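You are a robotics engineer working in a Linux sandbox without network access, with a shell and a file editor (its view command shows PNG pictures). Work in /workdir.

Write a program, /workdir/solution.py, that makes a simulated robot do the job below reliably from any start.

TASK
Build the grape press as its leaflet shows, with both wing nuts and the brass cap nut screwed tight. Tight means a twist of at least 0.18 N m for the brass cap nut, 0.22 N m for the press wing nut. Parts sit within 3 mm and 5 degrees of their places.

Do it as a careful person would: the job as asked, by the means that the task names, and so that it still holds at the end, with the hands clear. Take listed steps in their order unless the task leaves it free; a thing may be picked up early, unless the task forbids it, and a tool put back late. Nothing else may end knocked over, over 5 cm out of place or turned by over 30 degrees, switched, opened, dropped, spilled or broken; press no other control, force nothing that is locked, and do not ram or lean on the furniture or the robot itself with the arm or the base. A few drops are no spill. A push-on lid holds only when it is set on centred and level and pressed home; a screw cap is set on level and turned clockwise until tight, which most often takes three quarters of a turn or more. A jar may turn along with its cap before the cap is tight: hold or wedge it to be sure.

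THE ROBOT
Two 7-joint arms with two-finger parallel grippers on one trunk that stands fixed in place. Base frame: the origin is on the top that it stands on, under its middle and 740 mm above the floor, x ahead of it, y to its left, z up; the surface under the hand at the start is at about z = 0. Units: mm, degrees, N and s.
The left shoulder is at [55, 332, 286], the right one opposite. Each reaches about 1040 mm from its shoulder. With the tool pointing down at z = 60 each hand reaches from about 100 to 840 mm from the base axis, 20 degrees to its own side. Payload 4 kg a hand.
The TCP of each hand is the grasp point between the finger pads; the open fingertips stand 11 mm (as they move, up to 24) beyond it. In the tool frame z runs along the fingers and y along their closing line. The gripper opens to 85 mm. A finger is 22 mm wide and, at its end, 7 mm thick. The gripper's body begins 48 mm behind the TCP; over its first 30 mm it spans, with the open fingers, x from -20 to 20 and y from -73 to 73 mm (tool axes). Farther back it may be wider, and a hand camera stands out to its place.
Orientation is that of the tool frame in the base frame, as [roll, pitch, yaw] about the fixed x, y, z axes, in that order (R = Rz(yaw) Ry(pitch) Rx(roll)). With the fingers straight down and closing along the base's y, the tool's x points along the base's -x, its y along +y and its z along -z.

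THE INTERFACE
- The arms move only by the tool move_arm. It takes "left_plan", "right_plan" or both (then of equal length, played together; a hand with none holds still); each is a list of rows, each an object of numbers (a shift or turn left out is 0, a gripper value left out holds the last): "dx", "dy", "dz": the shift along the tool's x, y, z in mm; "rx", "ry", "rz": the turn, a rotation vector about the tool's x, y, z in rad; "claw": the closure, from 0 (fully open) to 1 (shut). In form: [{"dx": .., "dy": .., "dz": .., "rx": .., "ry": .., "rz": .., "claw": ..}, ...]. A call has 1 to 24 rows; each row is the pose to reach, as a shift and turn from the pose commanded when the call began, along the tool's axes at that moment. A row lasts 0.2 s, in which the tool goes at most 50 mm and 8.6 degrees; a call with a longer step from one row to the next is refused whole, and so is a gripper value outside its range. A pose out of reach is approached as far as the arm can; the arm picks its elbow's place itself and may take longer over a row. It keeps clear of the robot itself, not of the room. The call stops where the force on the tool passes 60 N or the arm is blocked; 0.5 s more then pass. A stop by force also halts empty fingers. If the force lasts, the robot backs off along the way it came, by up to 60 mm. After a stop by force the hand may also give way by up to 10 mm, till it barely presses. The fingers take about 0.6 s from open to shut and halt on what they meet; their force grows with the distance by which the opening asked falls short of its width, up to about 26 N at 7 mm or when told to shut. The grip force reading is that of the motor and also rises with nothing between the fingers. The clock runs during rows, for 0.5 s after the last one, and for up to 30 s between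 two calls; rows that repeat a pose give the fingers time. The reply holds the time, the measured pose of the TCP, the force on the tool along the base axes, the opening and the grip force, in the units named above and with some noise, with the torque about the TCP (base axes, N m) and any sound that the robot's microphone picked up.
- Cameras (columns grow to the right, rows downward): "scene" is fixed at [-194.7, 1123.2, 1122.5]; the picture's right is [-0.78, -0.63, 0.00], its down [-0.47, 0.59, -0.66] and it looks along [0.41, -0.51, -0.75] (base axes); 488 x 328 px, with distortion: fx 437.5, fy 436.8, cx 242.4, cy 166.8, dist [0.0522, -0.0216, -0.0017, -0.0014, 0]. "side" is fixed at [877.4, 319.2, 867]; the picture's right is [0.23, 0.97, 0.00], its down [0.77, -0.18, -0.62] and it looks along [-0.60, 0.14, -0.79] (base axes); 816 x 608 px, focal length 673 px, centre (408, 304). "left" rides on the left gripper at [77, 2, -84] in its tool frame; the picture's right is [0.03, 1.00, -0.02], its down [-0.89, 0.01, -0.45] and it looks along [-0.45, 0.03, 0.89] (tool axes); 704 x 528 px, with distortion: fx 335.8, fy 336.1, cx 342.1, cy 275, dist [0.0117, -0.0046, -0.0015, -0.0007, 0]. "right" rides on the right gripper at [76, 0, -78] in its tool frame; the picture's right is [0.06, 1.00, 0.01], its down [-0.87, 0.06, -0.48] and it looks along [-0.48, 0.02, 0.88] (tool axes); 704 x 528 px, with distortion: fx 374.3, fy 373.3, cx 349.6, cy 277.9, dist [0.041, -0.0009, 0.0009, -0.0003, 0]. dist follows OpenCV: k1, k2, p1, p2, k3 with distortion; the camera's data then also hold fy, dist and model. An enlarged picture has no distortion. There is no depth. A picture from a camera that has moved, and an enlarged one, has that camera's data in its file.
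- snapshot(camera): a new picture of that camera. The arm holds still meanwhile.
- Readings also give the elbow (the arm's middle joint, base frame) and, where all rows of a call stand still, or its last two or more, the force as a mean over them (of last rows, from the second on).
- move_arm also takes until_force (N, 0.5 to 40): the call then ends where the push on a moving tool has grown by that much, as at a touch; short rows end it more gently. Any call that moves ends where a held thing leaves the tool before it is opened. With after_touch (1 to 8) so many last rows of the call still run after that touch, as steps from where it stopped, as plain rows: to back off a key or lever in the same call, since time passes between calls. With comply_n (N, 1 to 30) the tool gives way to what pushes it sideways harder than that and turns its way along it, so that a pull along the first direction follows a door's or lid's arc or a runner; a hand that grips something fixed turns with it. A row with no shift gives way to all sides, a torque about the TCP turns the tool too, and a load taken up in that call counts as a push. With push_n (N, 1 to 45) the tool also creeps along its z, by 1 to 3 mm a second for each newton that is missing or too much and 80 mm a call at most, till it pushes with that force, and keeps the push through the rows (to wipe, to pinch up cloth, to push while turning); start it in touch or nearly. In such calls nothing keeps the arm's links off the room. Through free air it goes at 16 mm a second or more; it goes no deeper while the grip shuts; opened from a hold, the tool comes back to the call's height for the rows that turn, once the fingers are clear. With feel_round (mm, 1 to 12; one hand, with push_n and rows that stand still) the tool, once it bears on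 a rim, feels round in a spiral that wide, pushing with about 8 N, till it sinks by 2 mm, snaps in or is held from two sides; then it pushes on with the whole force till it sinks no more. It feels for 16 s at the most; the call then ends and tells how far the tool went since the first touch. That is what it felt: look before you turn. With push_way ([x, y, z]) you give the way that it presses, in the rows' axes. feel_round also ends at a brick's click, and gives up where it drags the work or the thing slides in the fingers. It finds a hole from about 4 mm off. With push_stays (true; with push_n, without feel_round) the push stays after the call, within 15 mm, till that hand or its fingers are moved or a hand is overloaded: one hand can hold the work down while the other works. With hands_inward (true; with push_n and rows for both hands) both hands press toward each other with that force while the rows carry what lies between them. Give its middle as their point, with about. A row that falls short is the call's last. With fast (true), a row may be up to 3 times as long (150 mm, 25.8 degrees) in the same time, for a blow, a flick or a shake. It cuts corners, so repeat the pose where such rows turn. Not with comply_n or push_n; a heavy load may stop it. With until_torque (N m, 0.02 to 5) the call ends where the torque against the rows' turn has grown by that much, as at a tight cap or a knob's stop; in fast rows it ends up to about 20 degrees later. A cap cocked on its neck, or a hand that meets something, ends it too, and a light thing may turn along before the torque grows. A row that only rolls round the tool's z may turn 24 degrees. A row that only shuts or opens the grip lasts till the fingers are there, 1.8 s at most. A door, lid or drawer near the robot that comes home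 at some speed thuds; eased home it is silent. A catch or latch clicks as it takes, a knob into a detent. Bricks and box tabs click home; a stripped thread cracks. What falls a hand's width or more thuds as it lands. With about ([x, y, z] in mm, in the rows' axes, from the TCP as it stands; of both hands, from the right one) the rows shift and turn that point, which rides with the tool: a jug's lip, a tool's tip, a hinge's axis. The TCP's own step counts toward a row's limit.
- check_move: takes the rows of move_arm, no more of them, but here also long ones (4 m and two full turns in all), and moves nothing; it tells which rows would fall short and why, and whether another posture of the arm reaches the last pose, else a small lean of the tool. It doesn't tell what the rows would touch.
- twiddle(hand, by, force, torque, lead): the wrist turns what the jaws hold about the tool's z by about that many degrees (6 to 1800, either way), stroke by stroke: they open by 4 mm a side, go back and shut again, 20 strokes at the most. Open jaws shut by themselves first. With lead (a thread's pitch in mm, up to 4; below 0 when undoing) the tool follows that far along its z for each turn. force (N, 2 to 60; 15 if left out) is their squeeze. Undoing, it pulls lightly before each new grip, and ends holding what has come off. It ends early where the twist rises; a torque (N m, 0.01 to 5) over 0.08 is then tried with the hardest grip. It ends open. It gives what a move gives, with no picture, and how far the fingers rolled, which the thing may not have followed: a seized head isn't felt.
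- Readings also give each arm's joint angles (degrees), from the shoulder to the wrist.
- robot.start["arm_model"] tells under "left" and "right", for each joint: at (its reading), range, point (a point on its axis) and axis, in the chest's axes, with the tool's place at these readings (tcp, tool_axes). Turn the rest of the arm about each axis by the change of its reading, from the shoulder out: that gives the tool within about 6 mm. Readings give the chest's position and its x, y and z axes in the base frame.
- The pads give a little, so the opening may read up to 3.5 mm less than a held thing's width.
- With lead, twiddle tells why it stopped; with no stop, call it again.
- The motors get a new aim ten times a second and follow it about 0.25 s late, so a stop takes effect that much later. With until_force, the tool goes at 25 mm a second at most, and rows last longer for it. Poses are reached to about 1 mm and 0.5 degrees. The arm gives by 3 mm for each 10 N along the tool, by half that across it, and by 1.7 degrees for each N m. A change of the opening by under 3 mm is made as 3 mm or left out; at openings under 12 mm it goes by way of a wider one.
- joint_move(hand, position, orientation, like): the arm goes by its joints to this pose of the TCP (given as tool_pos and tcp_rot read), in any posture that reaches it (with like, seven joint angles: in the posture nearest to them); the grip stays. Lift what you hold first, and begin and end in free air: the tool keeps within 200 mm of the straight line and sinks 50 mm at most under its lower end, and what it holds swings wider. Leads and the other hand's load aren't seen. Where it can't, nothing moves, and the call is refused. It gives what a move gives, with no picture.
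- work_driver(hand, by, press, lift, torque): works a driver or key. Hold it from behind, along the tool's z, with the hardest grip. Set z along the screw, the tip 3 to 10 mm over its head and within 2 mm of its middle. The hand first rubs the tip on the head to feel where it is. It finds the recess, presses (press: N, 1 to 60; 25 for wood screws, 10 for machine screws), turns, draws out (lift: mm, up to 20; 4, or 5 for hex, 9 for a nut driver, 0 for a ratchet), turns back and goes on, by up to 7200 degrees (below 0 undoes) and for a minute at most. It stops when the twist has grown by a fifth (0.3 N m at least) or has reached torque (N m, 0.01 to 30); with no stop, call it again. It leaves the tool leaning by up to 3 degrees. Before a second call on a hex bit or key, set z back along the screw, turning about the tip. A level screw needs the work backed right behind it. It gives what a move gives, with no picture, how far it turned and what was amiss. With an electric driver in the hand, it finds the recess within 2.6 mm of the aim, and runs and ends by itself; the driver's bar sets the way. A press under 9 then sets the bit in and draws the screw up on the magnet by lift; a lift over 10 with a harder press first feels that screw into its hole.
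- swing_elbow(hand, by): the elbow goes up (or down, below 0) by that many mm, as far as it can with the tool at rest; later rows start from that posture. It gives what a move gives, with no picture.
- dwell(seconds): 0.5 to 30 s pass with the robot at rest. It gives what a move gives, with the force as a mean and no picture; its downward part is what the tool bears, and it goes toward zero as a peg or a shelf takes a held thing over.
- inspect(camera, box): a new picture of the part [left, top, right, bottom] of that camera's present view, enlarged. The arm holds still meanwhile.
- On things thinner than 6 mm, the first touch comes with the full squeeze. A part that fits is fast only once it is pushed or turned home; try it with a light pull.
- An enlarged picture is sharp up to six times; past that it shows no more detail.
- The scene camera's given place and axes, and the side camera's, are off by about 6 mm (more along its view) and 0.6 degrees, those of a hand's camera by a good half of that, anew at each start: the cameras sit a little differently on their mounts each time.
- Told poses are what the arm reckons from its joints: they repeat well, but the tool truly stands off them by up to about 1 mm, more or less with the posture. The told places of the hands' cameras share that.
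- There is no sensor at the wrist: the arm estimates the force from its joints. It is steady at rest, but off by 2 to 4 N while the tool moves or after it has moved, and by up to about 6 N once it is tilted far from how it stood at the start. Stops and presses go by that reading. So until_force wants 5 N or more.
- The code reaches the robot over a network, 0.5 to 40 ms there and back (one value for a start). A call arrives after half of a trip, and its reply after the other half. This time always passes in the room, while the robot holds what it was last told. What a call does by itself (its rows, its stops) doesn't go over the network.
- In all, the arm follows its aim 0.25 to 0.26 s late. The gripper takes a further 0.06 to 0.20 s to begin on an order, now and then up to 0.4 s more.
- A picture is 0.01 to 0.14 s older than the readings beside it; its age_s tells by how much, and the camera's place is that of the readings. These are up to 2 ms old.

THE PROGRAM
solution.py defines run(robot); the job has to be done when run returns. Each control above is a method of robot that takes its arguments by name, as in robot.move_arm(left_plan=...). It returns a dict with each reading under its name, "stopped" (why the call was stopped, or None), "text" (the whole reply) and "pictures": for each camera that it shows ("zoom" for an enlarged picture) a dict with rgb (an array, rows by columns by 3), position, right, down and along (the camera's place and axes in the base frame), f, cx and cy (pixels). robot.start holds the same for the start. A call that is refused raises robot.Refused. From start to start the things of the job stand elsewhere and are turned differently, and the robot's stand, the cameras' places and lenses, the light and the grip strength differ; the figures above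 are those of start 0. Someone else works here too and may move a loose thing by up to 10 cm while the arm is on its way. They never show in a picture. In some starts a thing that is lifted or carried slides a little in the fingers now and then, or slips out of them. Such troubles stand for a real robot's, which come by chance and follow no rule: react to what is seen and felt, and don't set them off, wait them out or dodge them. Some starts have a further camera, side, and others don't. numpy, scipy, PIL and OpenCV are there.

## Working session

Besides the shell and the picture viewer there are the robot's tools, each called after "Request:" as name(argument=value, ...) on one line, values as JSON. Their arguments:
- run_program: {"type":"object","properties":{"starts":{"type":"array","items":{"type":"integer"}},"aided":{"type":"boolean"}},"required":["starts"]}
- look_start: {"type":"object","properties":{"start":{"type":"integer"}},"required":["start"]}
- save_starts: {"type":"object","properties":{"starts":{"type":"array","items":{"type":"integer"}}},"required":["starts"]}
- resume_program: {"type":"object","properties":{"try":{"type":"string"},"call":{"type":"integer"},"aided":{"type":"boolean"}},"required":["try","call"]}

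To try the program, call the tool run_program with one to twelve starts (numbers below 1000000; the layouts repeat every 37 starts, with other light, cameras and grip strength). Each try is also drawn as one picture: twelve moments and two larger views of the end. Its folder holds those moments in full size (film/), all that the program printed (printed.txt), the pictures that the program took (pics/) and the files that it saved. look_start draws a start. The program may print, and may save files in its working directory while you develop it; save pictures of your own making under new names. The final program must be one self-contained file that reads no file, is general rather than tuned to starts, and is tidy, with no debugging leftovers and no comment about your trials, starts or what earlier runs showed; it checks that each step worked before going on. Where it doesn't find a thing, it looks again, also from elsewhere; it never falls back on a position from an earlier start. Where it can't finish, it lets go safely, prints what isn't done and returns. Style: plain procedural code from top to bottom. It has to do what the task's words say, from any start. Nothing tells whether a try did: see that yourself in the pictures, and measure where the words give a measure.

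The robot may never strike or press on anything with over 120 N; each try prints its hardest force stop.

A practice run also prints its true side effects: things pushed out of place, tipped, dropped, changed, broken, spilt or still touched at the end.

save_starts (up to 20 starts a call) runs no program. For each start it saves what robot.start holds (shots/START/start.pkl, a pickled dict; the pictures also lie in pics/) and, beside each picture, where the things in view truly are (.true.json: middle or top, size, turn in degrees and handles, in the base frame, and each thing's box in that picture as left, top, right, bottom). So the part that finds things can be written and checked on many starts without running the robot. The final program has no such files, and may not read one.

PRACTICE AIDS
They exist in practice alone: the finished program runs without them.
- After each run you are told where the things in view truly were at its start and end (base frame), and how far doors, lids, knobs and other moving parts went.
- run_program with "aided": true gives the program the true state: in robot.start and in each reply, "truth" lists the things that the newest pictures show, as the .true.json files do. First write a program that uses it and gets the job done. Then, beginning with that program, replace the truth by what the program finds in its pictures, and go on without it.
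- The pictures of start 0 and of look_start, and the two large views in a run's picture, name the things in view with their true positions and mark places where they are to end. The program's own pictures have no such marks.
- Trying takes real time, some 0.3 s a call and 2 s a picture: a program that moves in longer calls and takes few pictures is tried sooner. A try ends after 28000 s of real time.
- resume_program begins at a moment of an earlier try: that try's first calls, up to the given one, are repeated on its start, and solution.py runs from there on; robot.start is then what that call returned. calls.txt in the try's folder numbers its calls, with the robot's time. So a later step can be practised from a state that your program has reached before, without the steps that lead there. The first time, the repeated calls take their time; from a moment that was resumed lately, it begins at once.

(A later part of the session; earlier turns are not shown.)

View /workdir/tmp/side0.png

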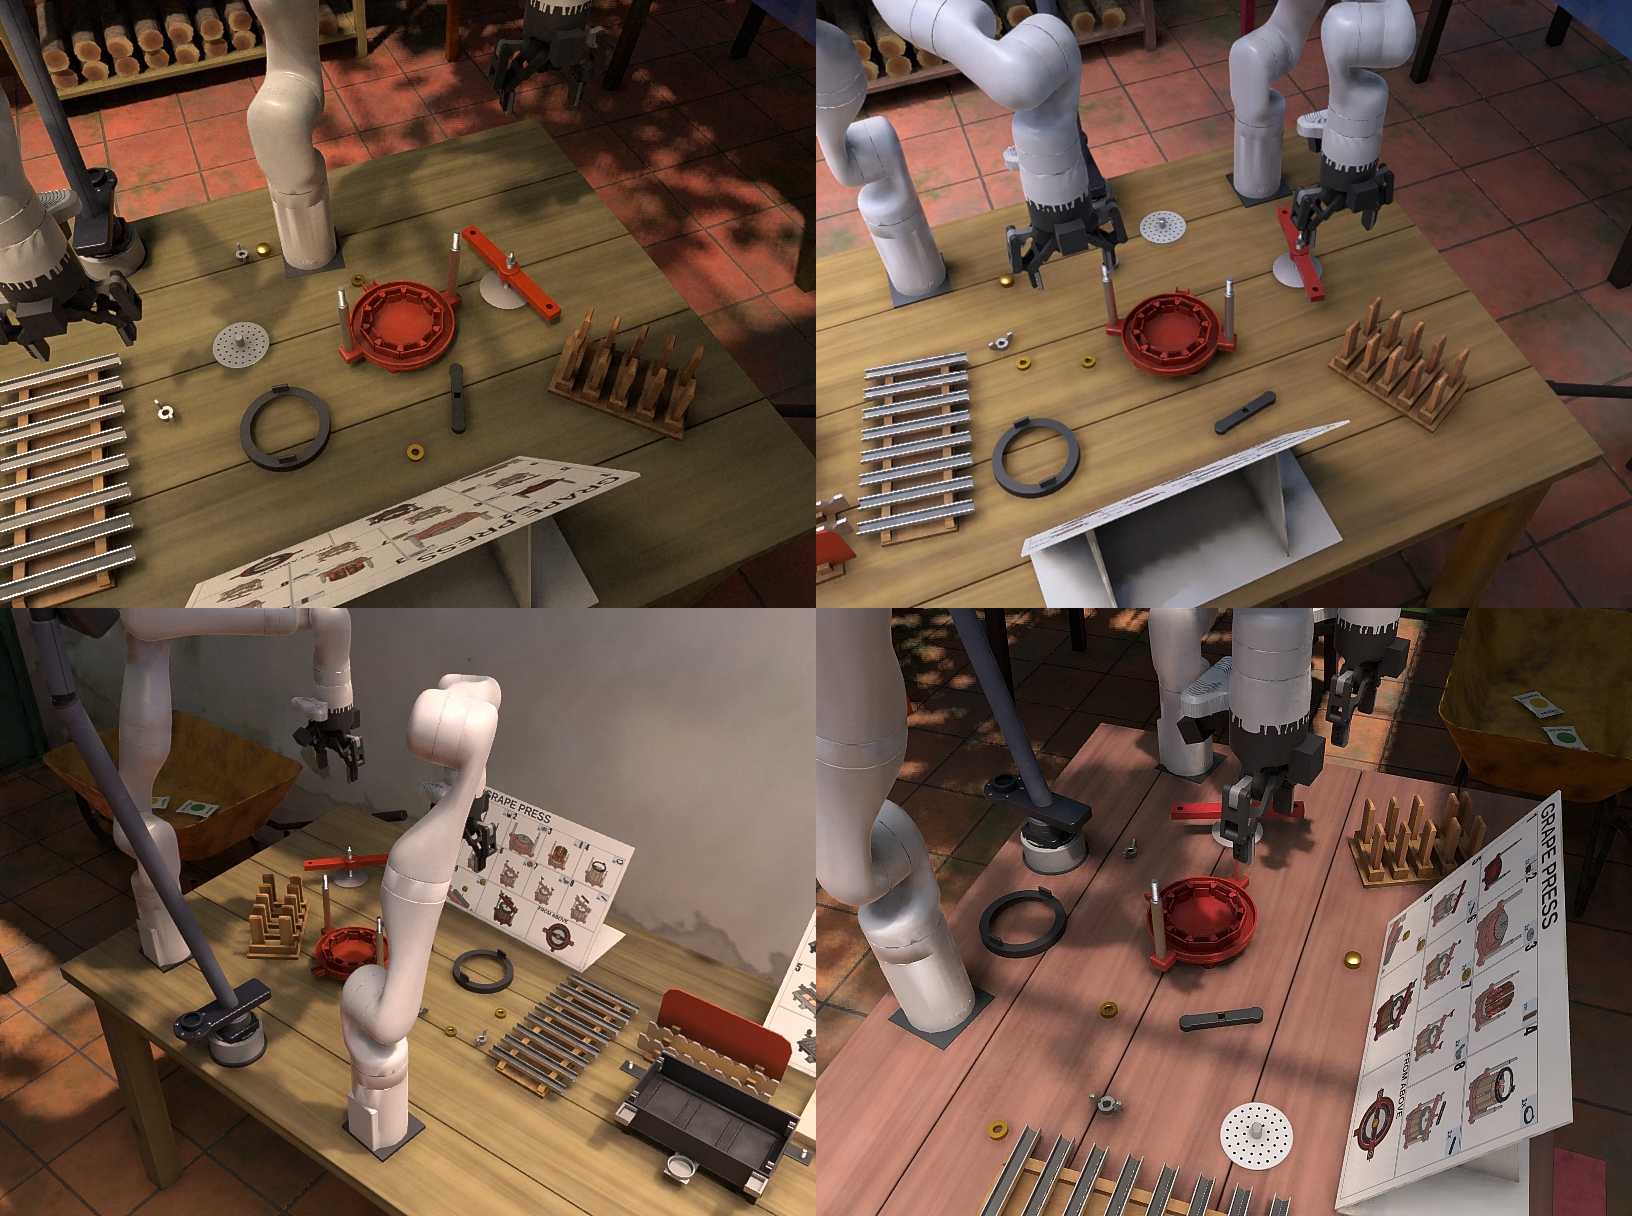

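View /workdir/tmp/side8.png

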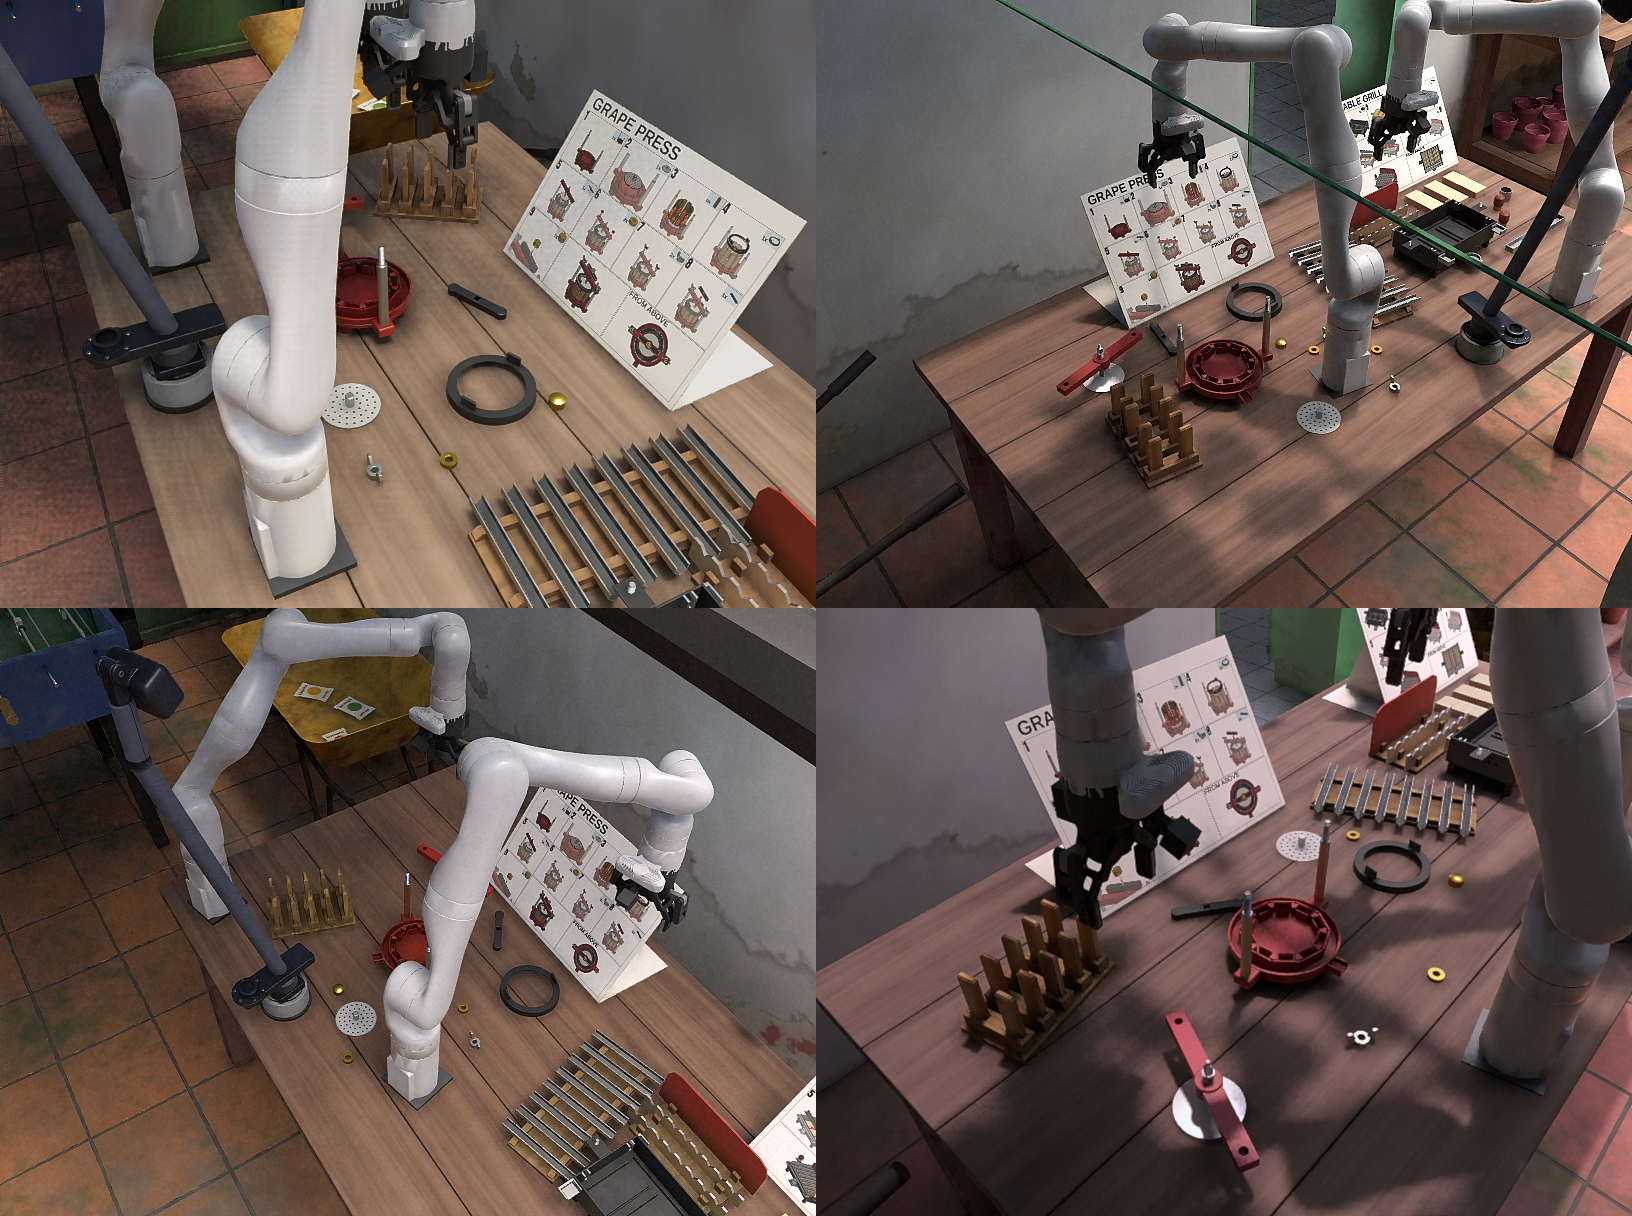

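View /workdir/tmp/side16.png

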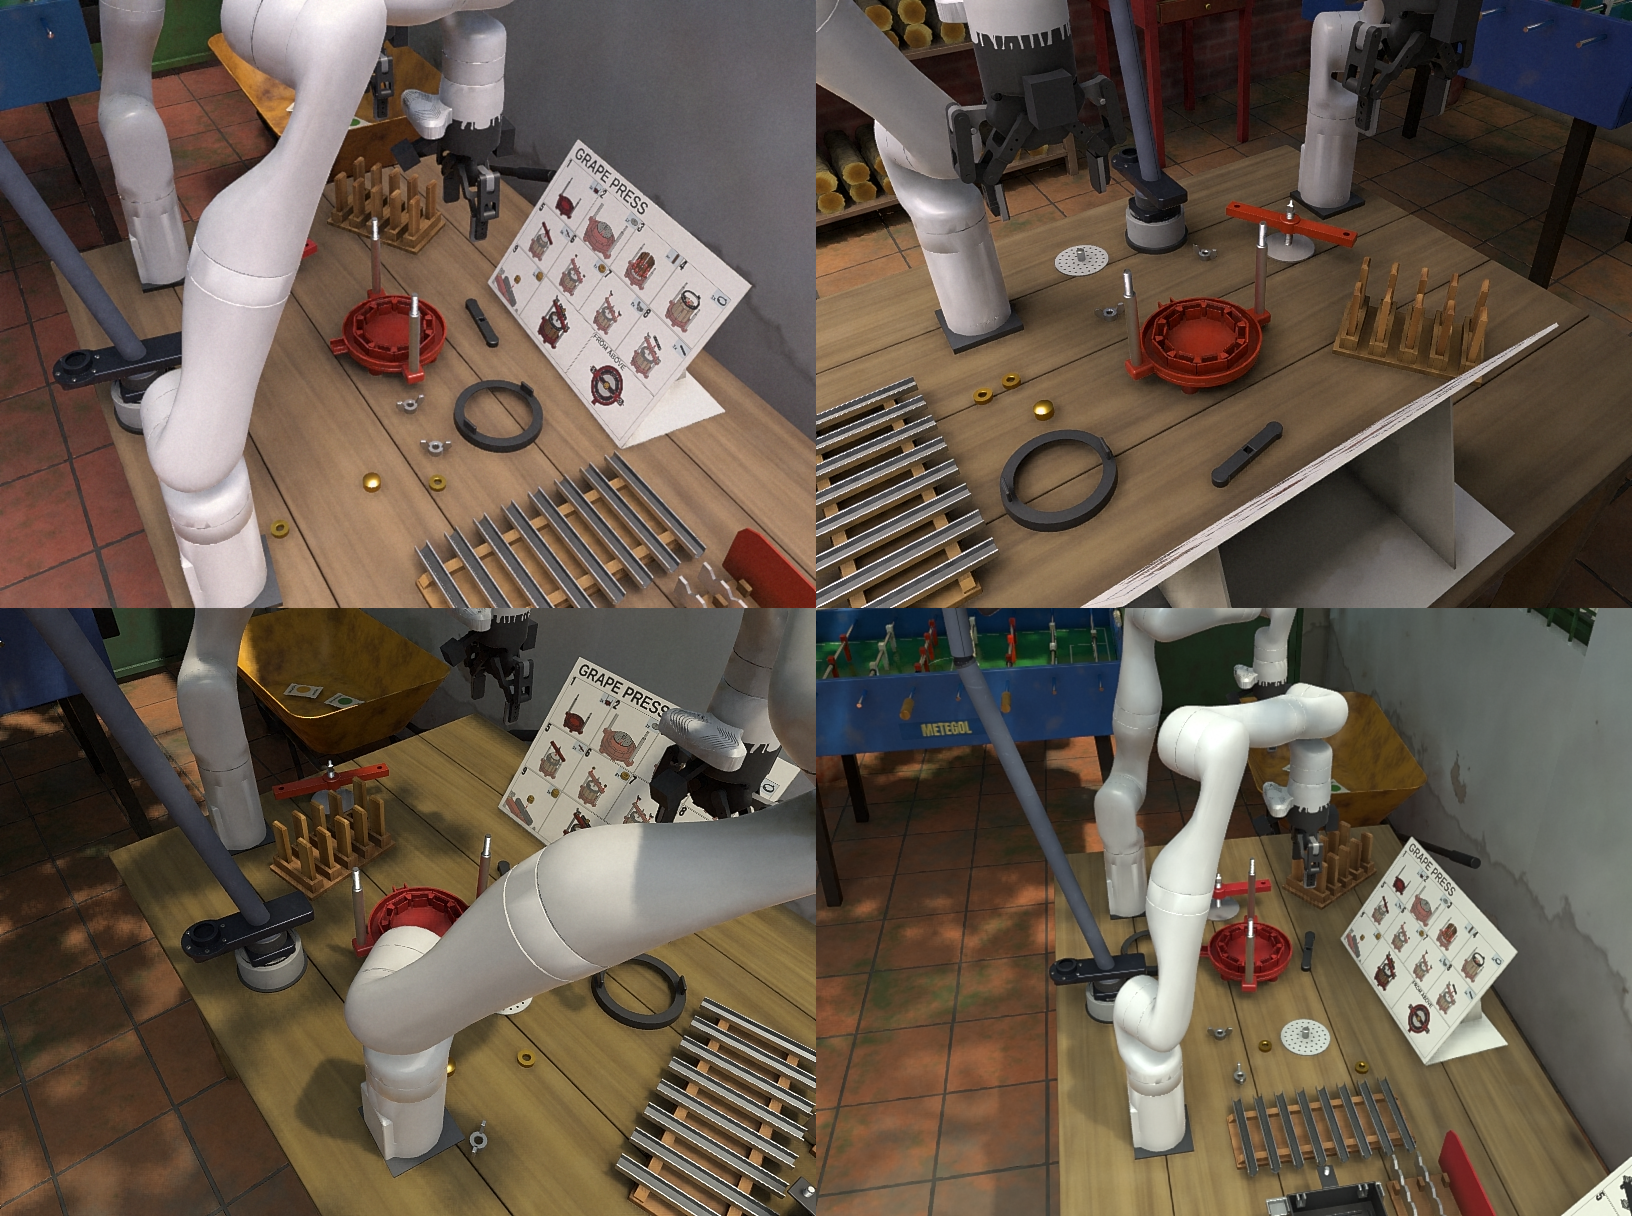

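Request:
save_starts(starts=[20,21,22,23,24,25,26,27,28,29,30,31,32,33,34,35,36,37,38,74])

```text
shots/20: start.pkl, pics/000_scene.true.json, pics/000_right.true.json, pics/000_left.true.json, pics/000_side.true.json
shots/21: start.pkl, pics/000_scene.true.json, pics/000_right.true.json, pics/000_left.true.json, pics/000_side.true.json
shots/22: start.pkl, pics/000_scene.true.json, pics/000_right.true.json, pics/000_left.true.json, pics/000_side.true.json
shots/23: start.pkl, pics/000_scene.true.json, pics/000_right.true.json, pics/000_left.true.json, pics/000_side.true.json
shots/24: start.pkl, pics/000_scene.true.json, pics/000_right.true.json, pics/000_left.true.json, pics/000_side.true.json
shots/25: start.pkl, pics/000_scene.true.json, pics/000_right.true.json, pics/000_left.true.json, pics/000_side.true.json
shots/26: start.pkl, pics/000_scene.true.json, pics/000_right.true.json, pics/000_left.true.json, pics/000_side.true.json
shots/27: start.pkl, pics/000_scene.true.json, pics/000_right.true.json, pics/000_left.true.json, pics/000_side.true.json
shots/28: start.pkl, pics/000_scene.true.json, pics/000_right.true.json, pics/000_left.true.json, pics/000_side.true.json
shots/29: start.pkl, pics/000_scene.true.json, pics/000_right.true.json, pics/000_left.true.json, pics/000_side.true.json
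shots/30: start.pkl, pics/000_scene.true.json, pics/000_right.true.json, pics/000_left.true.json, pics/000_side.true.json
shots/31: start.pkl, pics/000_scene.true.json, pics/000_right.true.json, pics/000_left.true.json, pics/000_side.true.json
shots/32: start.pkl, pics/000_scene.true.json, pics/000_right.true.json, pics/000_left.true.json, pics/000_side.true.json
shots/33: start.pkl, pics/000_scene.true.json, pics/000_right.true.json, pics/000_left.true.json, pics/000_side.true.json
shots/34: start.pkl, pics/000_scene.true.json, pics/000_right.true.json, pics/000_left.true.json, pics/000_side.true.json
shots/35: start.pkl, pics/000_scene.true.json, pics/000_right.true.json, pics/000_left.true.json, pics/000_side.true.json
shots/36: start.pkl, pics/000_scene.true.json, pics/000_right.true.json, pics/000_left.true.json, pics/000_side.true.json
shots/37: start.pkl, pics/000_scene.true.json, pics/000_right.true.json, pics/000_left.true.json, pics/000_side.true.json
shots/38: start.pkl, pics/000_scene.true.json, pics/000_right.true.json, pics/000_left.true.json, pics/000_side.true.json
shots/74: start.pkl, pics/000_scene.true.json, pics/000_right.true.json, pics/000_left.true.json, pics/000_side.true.json
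```

```bash
cd /workdir; cat > solution.py <<'E'
import numpy as np
def run(robot):
    print(robot.start.get('truth'))
    print(dir(robot))
    r=robot.inspect(camera='side',box=[495,80,816,420])
    print({k:v for k,v in r['pictures']['zoom'].items() if k!='rgb'}, r['pictures']['zoom']['rgb'].shape)
    print({k:v for k,v in r.items() if k!='pictures'})
    r=robot.snapshot(camera='left')
    print({k:v for k,v in r.items() if k!='pictures'}, r['pictures'].keys())
    r=robot.move_arm(left_plan=[{'ry':-0.1*i,'dx':20*i} for i in range(1,5)])
    print({k:v for k,v in r.items() if k!='pictures'}, r['pictures'].keys())
    r=robot.check_move(left_plan=[{'dx':-800}])
    print({k:v for k,v in r.items() if k!='pictures'}, r['pictures'].keys())
E
python3 -c "
import pickle,json,glob
for s in list(range(39))+[74]:
    th={}
    for f in glob.glob(f'shots/{s}/pics/*.true.json'):
        for t in json.load(open(f))['things']:
            th[(t['name'],tuple(t.get('centre',t.get('top'))))]=t
    o=str(s)
    seen=set()
    for k,t in sorted(th.items()):
        if k[0] in seen: continue
        seen.add(k[0])
        o+=' %s(%d,%d,%d)'%(k[0].split()[-1][:4],t['centre'][0],t['centre'][1],t['yaw'])
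        if 'base' in k[0]: o+=' s=%d z=%d'%(t['size'][2],t['foot_top_z'][0])
    print(o)
"
```

```text
0 hoop(396,248,88) base(265,442,-70) s=181 z=0 stav(369,699,-38) cros(225,633,21) hand(406,498,167) disc(235,197,-69) wash(151,398,-87)
1 hoop(499,-228,96) base(365,41,-122) s=184 z=-4 stav(491,342,-62) cros(301,303,-10) hand(547,94,103) disc(104,116,-154) wash(356,-105,32)
2 hoop(489,-187,-92) base(308,28,-97) s=180 z=-7 stav(197,194,133) cros(525,270,-36) hand(494,-11,-124) disc(186,-194,-62) wash(313,-259,123)
3 hoop(61,-156,180) base(296,-35,-96) s=183 z=-1 stav(447,252,-52) cros(241,192,-149) hand(411,-166,-142) disc(530,-290,-76) wash(256,-437,-169)
4 hoop(490,-150,-68) base(345,48,-72) s=204 z=0 stav(264,299,98) cros(596,298,94) hand(509,0,125) disc(287,-111,69) wash(257,-233,-111)
5 hoop(663,102,3) base(447,-102,-125) s=193 z=-3 stav(156,189,-78) cros(196,-136,-72) hand(446,142,-150) disc(656,-200,-160) wash(635,-16,-108)
6 hoop(560,-212,-69) base(341,-25,-86) s=188 z=-3 stav(169,184,121) cros(476,238,-63) hand(509,36,1) disc(123,-178,-148) wash(262,-314,-6)
7 hoop(565,-144,-155) base(311,-71,-65) s=190 z=-8 stav(38,182,99) cros(293,212,-54) hand(454,11,135) disc(133,-209,4) wash(357,-227,95)
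8 hoop(397,-202,-64) base(294,58,-91) s=182 z=-8 stav(453,298,57) cros(291,301,164) hand(473,-20,-66) disc(204,-141,-171) wash(137,-19,-4)
9 hoop(373,376,-66) base(162,560,-90) s=192 z=-2 stav(-10,800,-84) cros(293,793,-66) hand(348,627,-178) disc(-18,439,155) wash(160,340,-106)
10 hoop(387,-355,-114) base(274,-113,-121) s=182 z=-6 stav(113,162,-125) cros(505,-20,-88) hand(467,-196,38) disc(74,-142,80) wash(253,-284,23)
11 hoop(333,54,161) base(392,326,-96) s=184 z=-3 stav(619,654,2) cros(358,606,145) hand(546,308,43) disc(493,75,157) wash(190,257,-156)
12 hoop(459,109,-91) base(403,314,-117) s=180 z=-5 stav(567,470,-23) cros(406,551,-161) hand(560,273,95) disc(287,71,-108) wash(118,149,-176)
13 hoop(497,238,78) base(382,442,-87) s=195 z=0 stav(236,638,82) cros(652,668,70) hand(524,418,70) disc(220,246,-17) wash(337,98,42)
14 hoop(149,138,5) base(368,127,-126) s=194 z=-5 stav(594,456,7) cros(431,351,-33) hand(578,129,78) disc(303,-92,68) wash(139,-93,7)
15 hoop(415,100,83) base(336,370,-11) s=192 z=-7 stav(312,520,76) cros(608,507,-111) hand(508,208,160) disc(162,186,85) wash(145,27,-56)
16 hoop(487,-192,-70) base(380,8,-91) s=189 z=-8 stav(409,383,40) cros(214,212,23) hand(546,8,88) disc(124,25,66) wash(357,-277,-108)
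17 hoop(396,-340,177) base(294,-93,-90) s=187 z=-10 stav(360,147,-52) cros(154,172,-149) hand(485,-137,104) disc(-2,-141,116) wash(212,-334,-157)
18 hoop(465,-314,-125) base(231,-60,172) s=191 z=-2 stav(100,192,108) cros(258,343,172) hand(426,-36,-112) disc(288,-215,-106) wash(457,-123,-31)
19 hoop(98,144,-79) base(291,84,-102) s=202 z=-3 stav(465,327,-54) cros(267,280,1) hand(434,90,-109) disc(366,-157,-53) wash(451,-253,-97)
20 hoop(431,-136,-76) base(347,117,-85) s=183 z=-9 stav(310,348,108) cros(531,239,-117) hand(495,30,89) disc(238,-86,173) wash(72,89,137)
21 hoop(532,-241,-68) base(221,-53,-86) s=196 z=-8 stav(180,208,105) cros(459,130,-78) hand(568,-58,-75) disc(329,-237,107) wash(417,-392,52)
22 hoop(453,-216,180) base(284,-11,-91) s=184 z=-1 stav(471,299,35) cros(314,228,-31) hand(462,36,96) disc(295,-253,141) wash(153,-181,-89)
23 hoop(448,-264,-105) base(369,-4,-106) s=204 z=-3 stav(247,236,65) cros(623,184,-33) hand(517,-147,-50) disc(102,-186,19) wash(229,-302,157)
24 hoop(464,-228,-88) base(287,20,-164) s=182 z=-3 stav(475,181,146) cros(247,246,-13) hand(469,-7,-84) disc(307,-254,-179) wash(111,-252,66)
25 hoop(448,-252,-83) base(368,-1,-87) s=201 z=-8 stav(248,235,72) cros(606,301,-104) hand(496,-105,-149) disc(182,57,126) wash(280,-217,-17)
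26 hoop(418,380,3) base(184,550,-4) s=184 z=-4 stav(-12,756,122) cros(439,867,149) hand(416,514,65) disc(-15,514,114) wash(270,384,-27)
27 hoop(420,-259,61) base(306,-44,21) s=197 z=-3 stav(97,125,89) cros(493,176,-74) hand(445,-34,-96) disc(273,-367,-162) wash(441,-359,-4)
28 hoop(453,10,-98) base(332,252,-122) s=190 z=-6 stav(217,448,90) cros(575,443,-113) hand(546,214,10) disc(237,55,-102) wash(282,-106,176)
29 hoop(442,26,-78) base(279,340,-86) s=203 z=-8 stav(444,576,-84) cros(191,530,160) hand(466,168,125) disc(219,98,-70) wash(110,24,-174)
30 hoop(417,-201,-99) base(293,72,62) s=184 z=-2 stav(222,258,70) cros(512,254,-90) hand(410,35,-108) disc(274,-134,-94) wash(160,170,7)
31 hoop(399,-327,64) base(240,-62,1) s=184 z=-6 stav(459,261,19) cros(196,127,5) hand(453,-5,-141) disc(223,-322,4) wash(511,-171,10)
32 hoop(427,-241,-104) base(328,49,-102) s=180 z=-6 stav(241,224,84) cros(535,194,-109) hand(459,-152,-32) disc(185,-215,64) wash(193,-65,142)
33 hoop(452,-213,-43) base(197,-22,-56) s=187 z=-10 stav(341,216,-49) cros(179,167,30) hand(329,69,103) disc(72,-196,72) wash(294,-325,59)
34 hoop(454,-250,-66) base(326,1,-78) s=199 z=-1 stav(144,206,86) cros(580,217,-153) hand(506,-65,-38) disc(276,-245,-82) wash(103,-1,76)
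35 hoop(425,-228,-99) base(356,39,-85) s=191 z=-4 stav(468,176,165) cros(308,306,166) hand(503,-30,76) disc(111,-69,69) wash(200,-234,155)
36 hoop(435,-163,153) base(268,93,152) s=194 z=-10 stav(256,362,91) cros(643,337,27) hand(503,-14,-175) disc(181,-163,-99) wash(276,-121,119)
37 hoop(396,248,88) base(265,442,-70) s=181 z=0 stav(369,699,-38) cros(225,633,21) hand(406,498,167) disc(235,197,-69) wash(151,398,-87)
38 hoop(499,-228,96) base(365,41,-122) s=184 z=-4 stav(491,342,-62) cros(302,303,-10) hand(547,94,103) disc(104,116,-154) wash(356,-105,32)
74 hoop(396,248,88) base(265,442,-70) s=181 z=0 stav(369,699,-38) cros(225,633,21) hand(406,498,167) disc(234,197,-69) wash(151,398,-87)
```

Request:
run_program(starts=[8], aided=true)

```text
start 8: the program ran to its end; ended at 1 s after 4 calls; force stops 0; side effects: none; picture: runs/003_start8/film.png
truly, at the start (base frame, mm): grape press base middle [294.0, 58.0, 83.0], turned -91.0 degrees; strainer disc middle [204.0, -141.0, 3.0], turned -171.0 degrees; oak stave middle [486.0, 350.0, 48.0], turned 57.0 degrees; oak stave middle [519.0, 329.0, 48.0], turned 57.0 degrees; oak stave middle [552.0, 307.0, 48.0], turned 55.0 degrees; oak stave middle [585.0, 286.0, 48.0], turned -125.0 degrees; oak stave middle [618.0, 265.0, 48.0], turned 57.0 degrees; oak stave middle [453.0, 298.0, 48.0], turned 57.0 degrees; oak stave middle [486.0, 277.0, 48.0], turned 57.0 degrees; oak stave middle [519.0, 256.0, 48.0], turned 57.0 degrees; oak stave middle [552.0, 234.0, 48.0], turned 57.0 degrees; oak stave middle [585.0, 213.0, 48.0], turned 57.0 degrees; basket hoop middle [397.0, -202.0, 7.0], turned -64.0 degrees; press crossbar middle [291.0, 301.0, 39.0], turned 164.0 degrees; spindle handle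 middle [473.0, -20.0, -1.0], turned -66.0 degrees; thick washer middle [137.0, -19.0, -4.0], turned -4.0 degrees
truly, at the end (base frame, mm): grape press base middle [294.0, 58.0, 83.0], turned -91.0 degrees; strainer disc middle [204.0, -141.0, 3.0], turned -171.0 degrees; oak stave middle [486.0, 350.0, 48.0], turned 57.0 degrees; oak stave middle [519.0, 329.0, 48.0], turned 57.0 degrees; oak stave middle [552.0, 307.0, 48.0], turned 55.0 degrees; oak stave middle [585.0, 286.0, 48.0], turned -125.0 degrees; oak stave middle [618.0, 265.0, 48.0], turned 57.0 degrees; oak stave middle [453.0, 298.0, 48.0], turned 57.0 degrees; oak stave middle [486.0, 277.0, 48.0], turned 57.0 degrees; oak stave middle [519.0, 256.0, 48.0], turned 57.0 degrees; oak stave middle [552.0, 234.0, 48.0], turned 57.0 degrees; oak stave middle [585.0, 213.0, 48.0], turned 57.0 degrees; basket hoop middle [397.0, -202.0, 7.0], turned -64.0 degrees; press crossbar middle [291.0, 301.0, 39.0], turned 164.0 degrees; spindle handle middle [473.0, -20.0, -1.0], turned -66.0 degrees; thick washer middle [137.0, -19.0, -4.0], turned -4.0 degrees
at its end (1 is at the shoulder); short by 351.0 mm and 0.0 degrees; no clear posture reaches the last pose from here)', 'left hand would fall short': 'row 1 (row 1: joint 4 at its end (1 is at the shoulder); short by 351.0 mm and 0.0 degrees; no clear posture reaches the last pose from here)', 'truth': [{'name': 'grape press base', 'centre': [294.0, 58.0, 83.0], 'size': [215.0, 182.0, 182.0], 'yaw': -91.0, 'tilt': 0, 'foot_top_z': [-8.0, 174.0]}, {'name': 'strainer disc', 'centre': [204.0, -141.0, 3.0], 'size': [88.0, 88.0, 22.0], 'yaw': -171.0, 'tilt': 0, 'foot_top_z': [-8.0, 14.0]}, {'name': 'oak stave', 'centre': [486.0, 350.0, 48.0], 'size': [26.0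, 9.0, 93.0], 'yaw': 57.0, 'tilt': 0, 'foot_top_z': [1.0, 95.0]}, {'name': 'oak stave', 'centre': [519.0, 329.0, 48.0], 'size': [26.0, 9.0, 93.0], 'yaw': 57.0, 'tilt': 0, 'foot_top_z': [1.0, 95.0]}, {'name': 'oak stave', 'centre': [552.0, 307.0, 48.0], 'size': [26.0, 9.0, 93.0], 'yaw': 55.0, 'tilt': 0, 'foot_top_z': [1.0, 95.0]}, {'name': 'oak stave', 'centre': [585.0, 286.0, 48.0], 'size': [26.0, 9.0, 93.0], 'yaw': -125.0, 'tilt': 0, 'foot_top_z': [1.0, 95.0]}, {'name': 'oak stave', 'centre': [618.0, 265.0, 48.0], 'size': [26.0, 9.0, 93.0], 'yaw': 57.0, 'tilt': 0, 'foot_top_z': [1.0, 95.0]}, {'name': 'oak stave', 'centre': [453.0, 298.0, 48.0], 'size': [26.0, 9.0, 93.0], 'yaw': 57.0, 'tilt': 0, 'foot_top_z': [1.0, 95.0]}, {'name': 'oak stave', 'centre': [486.0, 277.0, 48.0], 'size': [26.0, 9.0, 93.0], 'yaw': 57.0, 'tilt': 0, 'foot_top_z': [1.0, 95.0]}, {'name': 'oak stave', 'centre': [519.0, 256.0, 48.0], 'size': [26.0, 9.0, 93.0], 'yaw': 57.0, 'tilt': 0, 'foot_top_z': [1.0, 95.0]}, {'name': 'oak stave', 'centre': [552.0, 234.0, 48.0], 'size': [26.0, 9.0, 93.0], 'yaw': 57.0, 'tilt': 0, 'foot_top_z': [1.0, 95.0]}, {'name': 'oak stave', 'centre': [585.0, 213.0, 48.0], 'size': [26.0, 9.0, 93.0], 'yaw': 57.0, 'tilt': 0, 'foot_top_z': [1.0, 95.0]}, {'name': 'basket hoop', 'centre': [397.0, -202.0, 7.0], 'size': [130.0, 130.0, 31.0], 'yaw': -64.0, 'tilt': 0, 'foot_top_z': [-8.0, 23.0]}, {'name': 'press crossbar', 'centre': [291.0, 301.0, 39.0], 'size': [220.0, 88.0, 94.0], 'yaw': 164.0, 'tilt': 0, 'foot_top_z': [-8.0, 86.0]}, {'name': 'spindle handle', 'centre': [473.0, -20.0, -1.0], 'size': [114.0, 21.0, 13.0], 'yaw': -66.0, 'tilt': 0, 'foot_top_z': [-8.0, 5.0]}, {'name': 'thick washer', 'centre': [137.0, -19.0, -4.0], 'size': [23.0, 23.0, 7.0], 'yaw': -4.0, 'tilt': 0, 'foot_top_z':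 [-8.0, 0.0]}]} dict_keys([])
```

```bash
cd /workdir; ls -R runs/003_start8; cat runs/003_start8/calls.txt; cut -c1-1300 runs/003_start8/printed.txt | sed -n 2,7p
```

```text
runs/003_start8:
calls.txt
film
film.png
pics
printed.txt
solution.py

runs/003_start8/film:
00_0s.png
01_0s.png
02_0s.png
03_0s.png
04_0s.png
05_0s.png
06_1s.png
07_1s.png
08_1s.png
09_1s.png
10_1s.png
11_1s.png

runs/003_start8/pics:
000_left.json
000_left.png
000_right.json
000_right.png
000_scene.json
000_scene.png
000_side.json
000_side.png
001_zoom.json
001_zoom.png
002_left.json
002_left.png
1 0.1 s inspect
2 0.1 s snapshot
3 1.4 s move_arm
4 1.5 s check_move
['Refused', '__class__', '__copy__', '__deepcopy__', '__delattr__', '__dict__', '__dir__', '__doc__', '__eq__', '__firstlineno__', '__format__', '__ge__', '__getattr__', '__getattribute__', '__getstate__', '__gt__', '__hash__', '__init__', '__init_subclass__', '__le__', '__lt__', '__module__', '__ne__', '__new__', '__reduce__', '__reduce_ex__', '__repr__', '__setattr__', '__sizeof__', '__static_attributes__', '__str__', '__subclasshook__', '__weakref__', '_answer', '_n', 'start']
{'position': array([ -61.5, -924. ,  849.2]), 'right': array([ 0.9037, -0.4282,  0.    ]), 'down': array([-0.2733, -0.5769, -0.7698]), 'along': array([ 0.3296,  0.6956, -0.6383]), 'f': 1493.6, 'cx': 86.4, 'cy': 400.6, 'age_s': 0.096} (608, 816, 3)
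{'stopped': None, 'text': '1.79 times; it has an f, cx and cy of its own', '1.79 times; it has an f, cx and cy of its own': '', 'truth': [{'name': 'grape press base', 'centre': [294.0, 58.0, 83.0], 'size': [215.0, 182.0, 182.0], 'yaw': -91.0, 'tilt': 0, 'foot_top_z': [-8.0, 174.0]}, {'name': 'strainer disc', 'centre': [204.0, -141.0, 3.0], 'size': [88.0, 88.0, 22.0], 'yaw': -171.0, 'tilt': 0, 'foot_top_z': [-8.0, 14.0]}, {'name': 'oak stave', 'centre': [486.0, 350.0, 48.0], 'size': [26.0, 9.0, 93.0], 'yaw': 57.0, 'tilt': 0, 'foot_top_z': [1.0, 95.0]}, {'name': 'oak stave', 'centre': [519.0, 329.0, 48.0], 'size': [26.0, 9.0, 93.0], 'yaw': 57.0, 'tilt': 0, 'foot_top_z': [1.0, 95.0]}, {'name': 'oak stave', 'centre': [552.0, 307.0, 48.0], 'size': [26.0, 9.0, 93.0], 'yaw': 55.0, 'tilt': 0, 'foot_top_z': [1.0, 95.0]}, {'name': 'oak stave', 'centre': [585.0, 286.0, 48.0], 'size': [26.0, 9.0, 93.0], 'yaw': -125.0, 'tilt': 0, 'foot_top_z': [1.0, 95.0]}, {'name': 'oak stave', 'centre': [618.0, 265.0, 48.0], 'size': [26.0, 9.0, 93.0], 'yaw': 57.0, 'tilt': 0, 'foot_top_z': [1.0, 95.0]}, {'name': 'oak stave', 'centre': [453.0, 298.0, 48.0], 'size': [26.0, 9.0, 93.0], 'yaw': 57.0, 'tilt': 0, 'foot_top_z': [1.0, 95.0]}, {'name': 'oak stave', 'centre': [486.0, 277.0, 48.0], 'size': [26.0, 9.0, 9
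{'stopped': None, 'text': 'taken', 'taken': '', 'truth': [{'name': 'grape press base', 'centre': [294.0, 58.0, 83.0], 'size': [215.0, 182.0, 182.0], 'yaw': -91.0, 'tilt': 0, 'foot_top_z': [-8.0, 174.0]}, {'name': 'strainer disc', 'centre': [204.0, -141.0, 3.0], 'size': [88.0, 88.0, 22.0], 'yaw': -171.0, 'tilt': 0, 'foot_top_z': [-8.0, 14.0]}, {'name': 'oak stave', 'centre': [486.0, 350.0, 48.0], 'size': [26.0, 9.0, 93.0], 'yaw': 57.0, 'tilt': 0, 'foot_top_z': [1.0, 95.0]}, {'name': 'oak stave', 'centre': [519.0, 329.0, 48.0], 'size': [26.0, 9.0, 93.0], 'yaw': 57.0, 'tilt': 0, 'foot_top_z': [1.0, 95.0]}, {'name': 'oak stave', 'centre': [552.0, 307.0, 48.0], 'size': [26.0, 9.0, 93.0], 'yaw': 55.0, 'tilt': 0, 'foot_top_z': [1.0, 95.0]}, {'name': 'oak stave', 'centre': [585.0, 286.0, 48.0], 'size': [26.0, 9.0, 93.0], 'yaw': -125.0, 'tilt': 0, 'foot_top_z': [1.0, 95.0]}, {'name': 'oak stave', 'centre': [618.0, 265.0, 48.0], 'size': [26.0, 9.0, 93.0], 'yaw': 57.0, 'tilt': 0, 'foot_top_z': [1.0, 95.0]}, {'name': 'oak stave', 'centre': [453.0, 298.0, 48.0], 'size': [26.0, 9.0, 93.0], 'yaw': 57.0, 'tilt': 0, 'foot_top_z': [1.0, 95.0]}, {'name': 'oak stave', 'centre': [486.0, 277.0, 48.0], 'size': [26.0, 9.0, 93.0], 'yaw': 57.0, 'tilt': 0, 'foot_top_z': [1.0, 95.0]}, {'name': 'oak stave', 
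{'stopped': None, 'text': "time_s: 1.4\nleft_tool_pos: [332.7, 204.2, 281.5]\nleft_tcp_rot: [-179.9, 23.4, -179.8]\nleft_force: [1.6, -1.2, 1.5]\nleft_torque: [0.07, 0.27, 0.0]\nleft_grip_width: 85.3\nleft_gripper_force: 0.1\nleft_joint angles: [-9.5, -15.5, -36.1, 126.1, 1.9, 45.5, 151.5]\nleft_elbow: [-55.9, 316.9, 690.0]\nright_tool_pos: [365.9, -87.3, 339.1]\nright_tcp_rot: [-180.0, 0.0, 180.0]\nright_force: [-0.1, 0.0, 0.0]\nright_torque: [0.01, -0.06, 0.01]\nright_grip_width: 85.3\nright_gripper_force: 0.1\nright_joint angles: [23.8, 12.0, -18.1, 87.7, 3.7, 80.9, 137.8]\nright_elbow: [140.1, -300.9, 698.1]\nleft joints allow a turn about the tool's z of: [30.0, -180.0]\nchest position: [0.2, -0.0, 285.7]\nchest axes: [[1.0, 0.0, 0.0], [0.0, 1.0, 0.0], [0.0, 0.0, 1.0]]", 'time_s': 1.4, 'left_tool_pos': [332.7, 204.2, 281.5], 'left_tcp_rot': [-179.9, 23.4, -179.8], 'left_force': [1.6, -1.2, 1.5], 'left_torque': [0.07, 0.27, 0.0], 'left_grip_width': 85.3, 'left_gripper_force': 0.1, 'left_joint angles': [-9.5, -15.5, -36.1, 126.1, 1.9, 45.5, 151.5], 'left_elbow': [-55.9, 316.9, 690.0], 'right_tool_pos': [365.9, -87.3, 339.1], 'right_tcp_rot': [-180.0, 0.0, 180.0], 'right_force': [-0.1, 0.0, 0.0], 'right_torque': [0.01, -0.06, 0.01], 'right_grip_width': 85.3, 'right_gripper_forc
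{'stopped': None, 'text': 'left hand would fall short: row 1 (row 1: joint 4 at its end (1 is at the shoulder); short by 351.0 mm and 0.0 degrees; no clear posture reaches the last pose from here)', 'left hand would fall short': 'row 1 (row 1: joint 4 at its end (1 is at the shoulder); short by 351.0 mm and 0.0 degrees; no clear posture reaches the last pose from here)', 'truth': [{'name': 'grape press base', 'centre': [294.0, 58.0, 83.0], 'size': [215.0, 182.0, 182.0], 'yaw': -91.0, 'tilt': 0, 'foot_top_z': [-8.0, 174.0]}, {'name': 'strainer disc', 'centre': [204.0, -141.0, 3.0], 'size': [88.0, 88.0, 22.0], 'yaw': -171.0, 'tilt': 0, 'foot_top_z': [-8.0, 14.0]}, {'name': 'oak stave', 'centre': [486.0, 350.0, 48.0], 'size': [26.0, 9.0, 93.0], 'yaw': 57.0, 'tilt': 0, 'foot_top_z': [1.0, 95.0]}, {'name': 'oak stave', 'centre': [519.0, 329.0, 48.0], 'size': [26.0, 9.0, 93.0], 'yaw': 57.0, 'tilt': 0, 'foot_top_z': [1.0, 95.0]}, {'name': 'oak stave', 'centre': [552.0, 307.0, 48.0], 'size': [26.0, 9.0, 93.0], 'yaw': 55.0, 'tilt': 0, 'foot_top_z': [1.0, 95.0]}, {'name': 'oak stave', 'centre': [585.0, 286.0, 48.0], 'size': [26.0, 9.0, 93.0], 'yaw': -125.0, 'tilt': 0, 'foot_top_z': [1.0, 95.0]}, {'name': 'oak stave', 'centre': [618.0, 265.0, 48.0], 'size': [26.0, 9.0, 93.0], 'yaw': 57.0, '
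```

View /workdir/runs/003_start8/film.png

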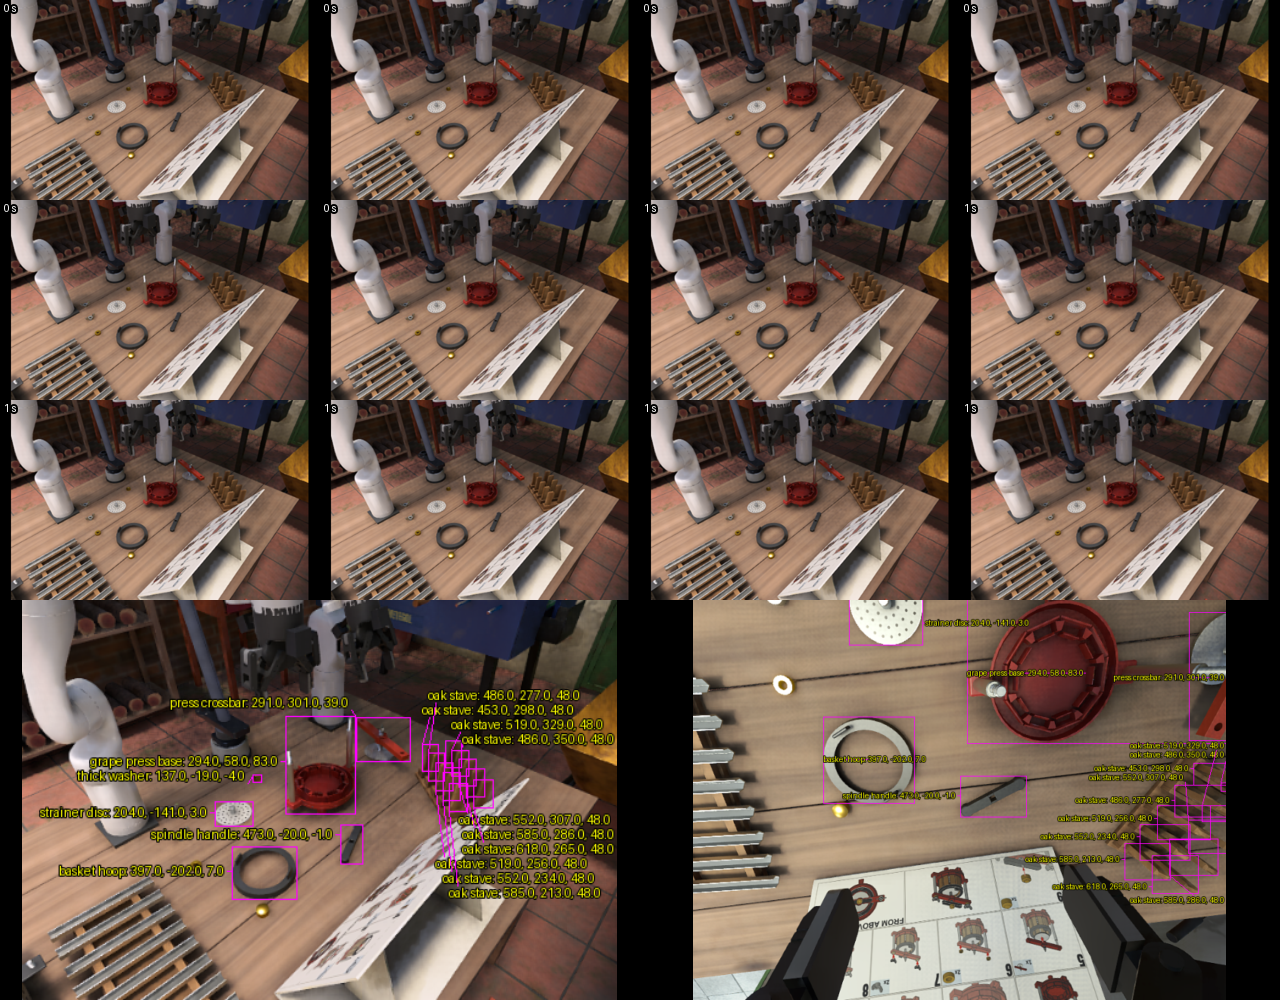

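```bash
cd /workdir; cat > solution.py <<'E'
import numpy as np
def run(robot):
    for cx,cy in [(600,160),(660,200),(740,250),(550,240),(630,260),(700,310),(590,290),(650,345)]:
        r=robot.inspect(camera='side',box=[cx-68,cy-51,cx+68,cy+51])
    for cx,cy in [(360,290),(490,390),(380,440),(480,310)]:
        r=robot.inspect(camera='side',box=[cx-75,cy-56,cx+75,cy+56])
        print([ (t['name'],t['centre'],t['size']) for t in r['truth']])
E
```

```text
(no output)
```

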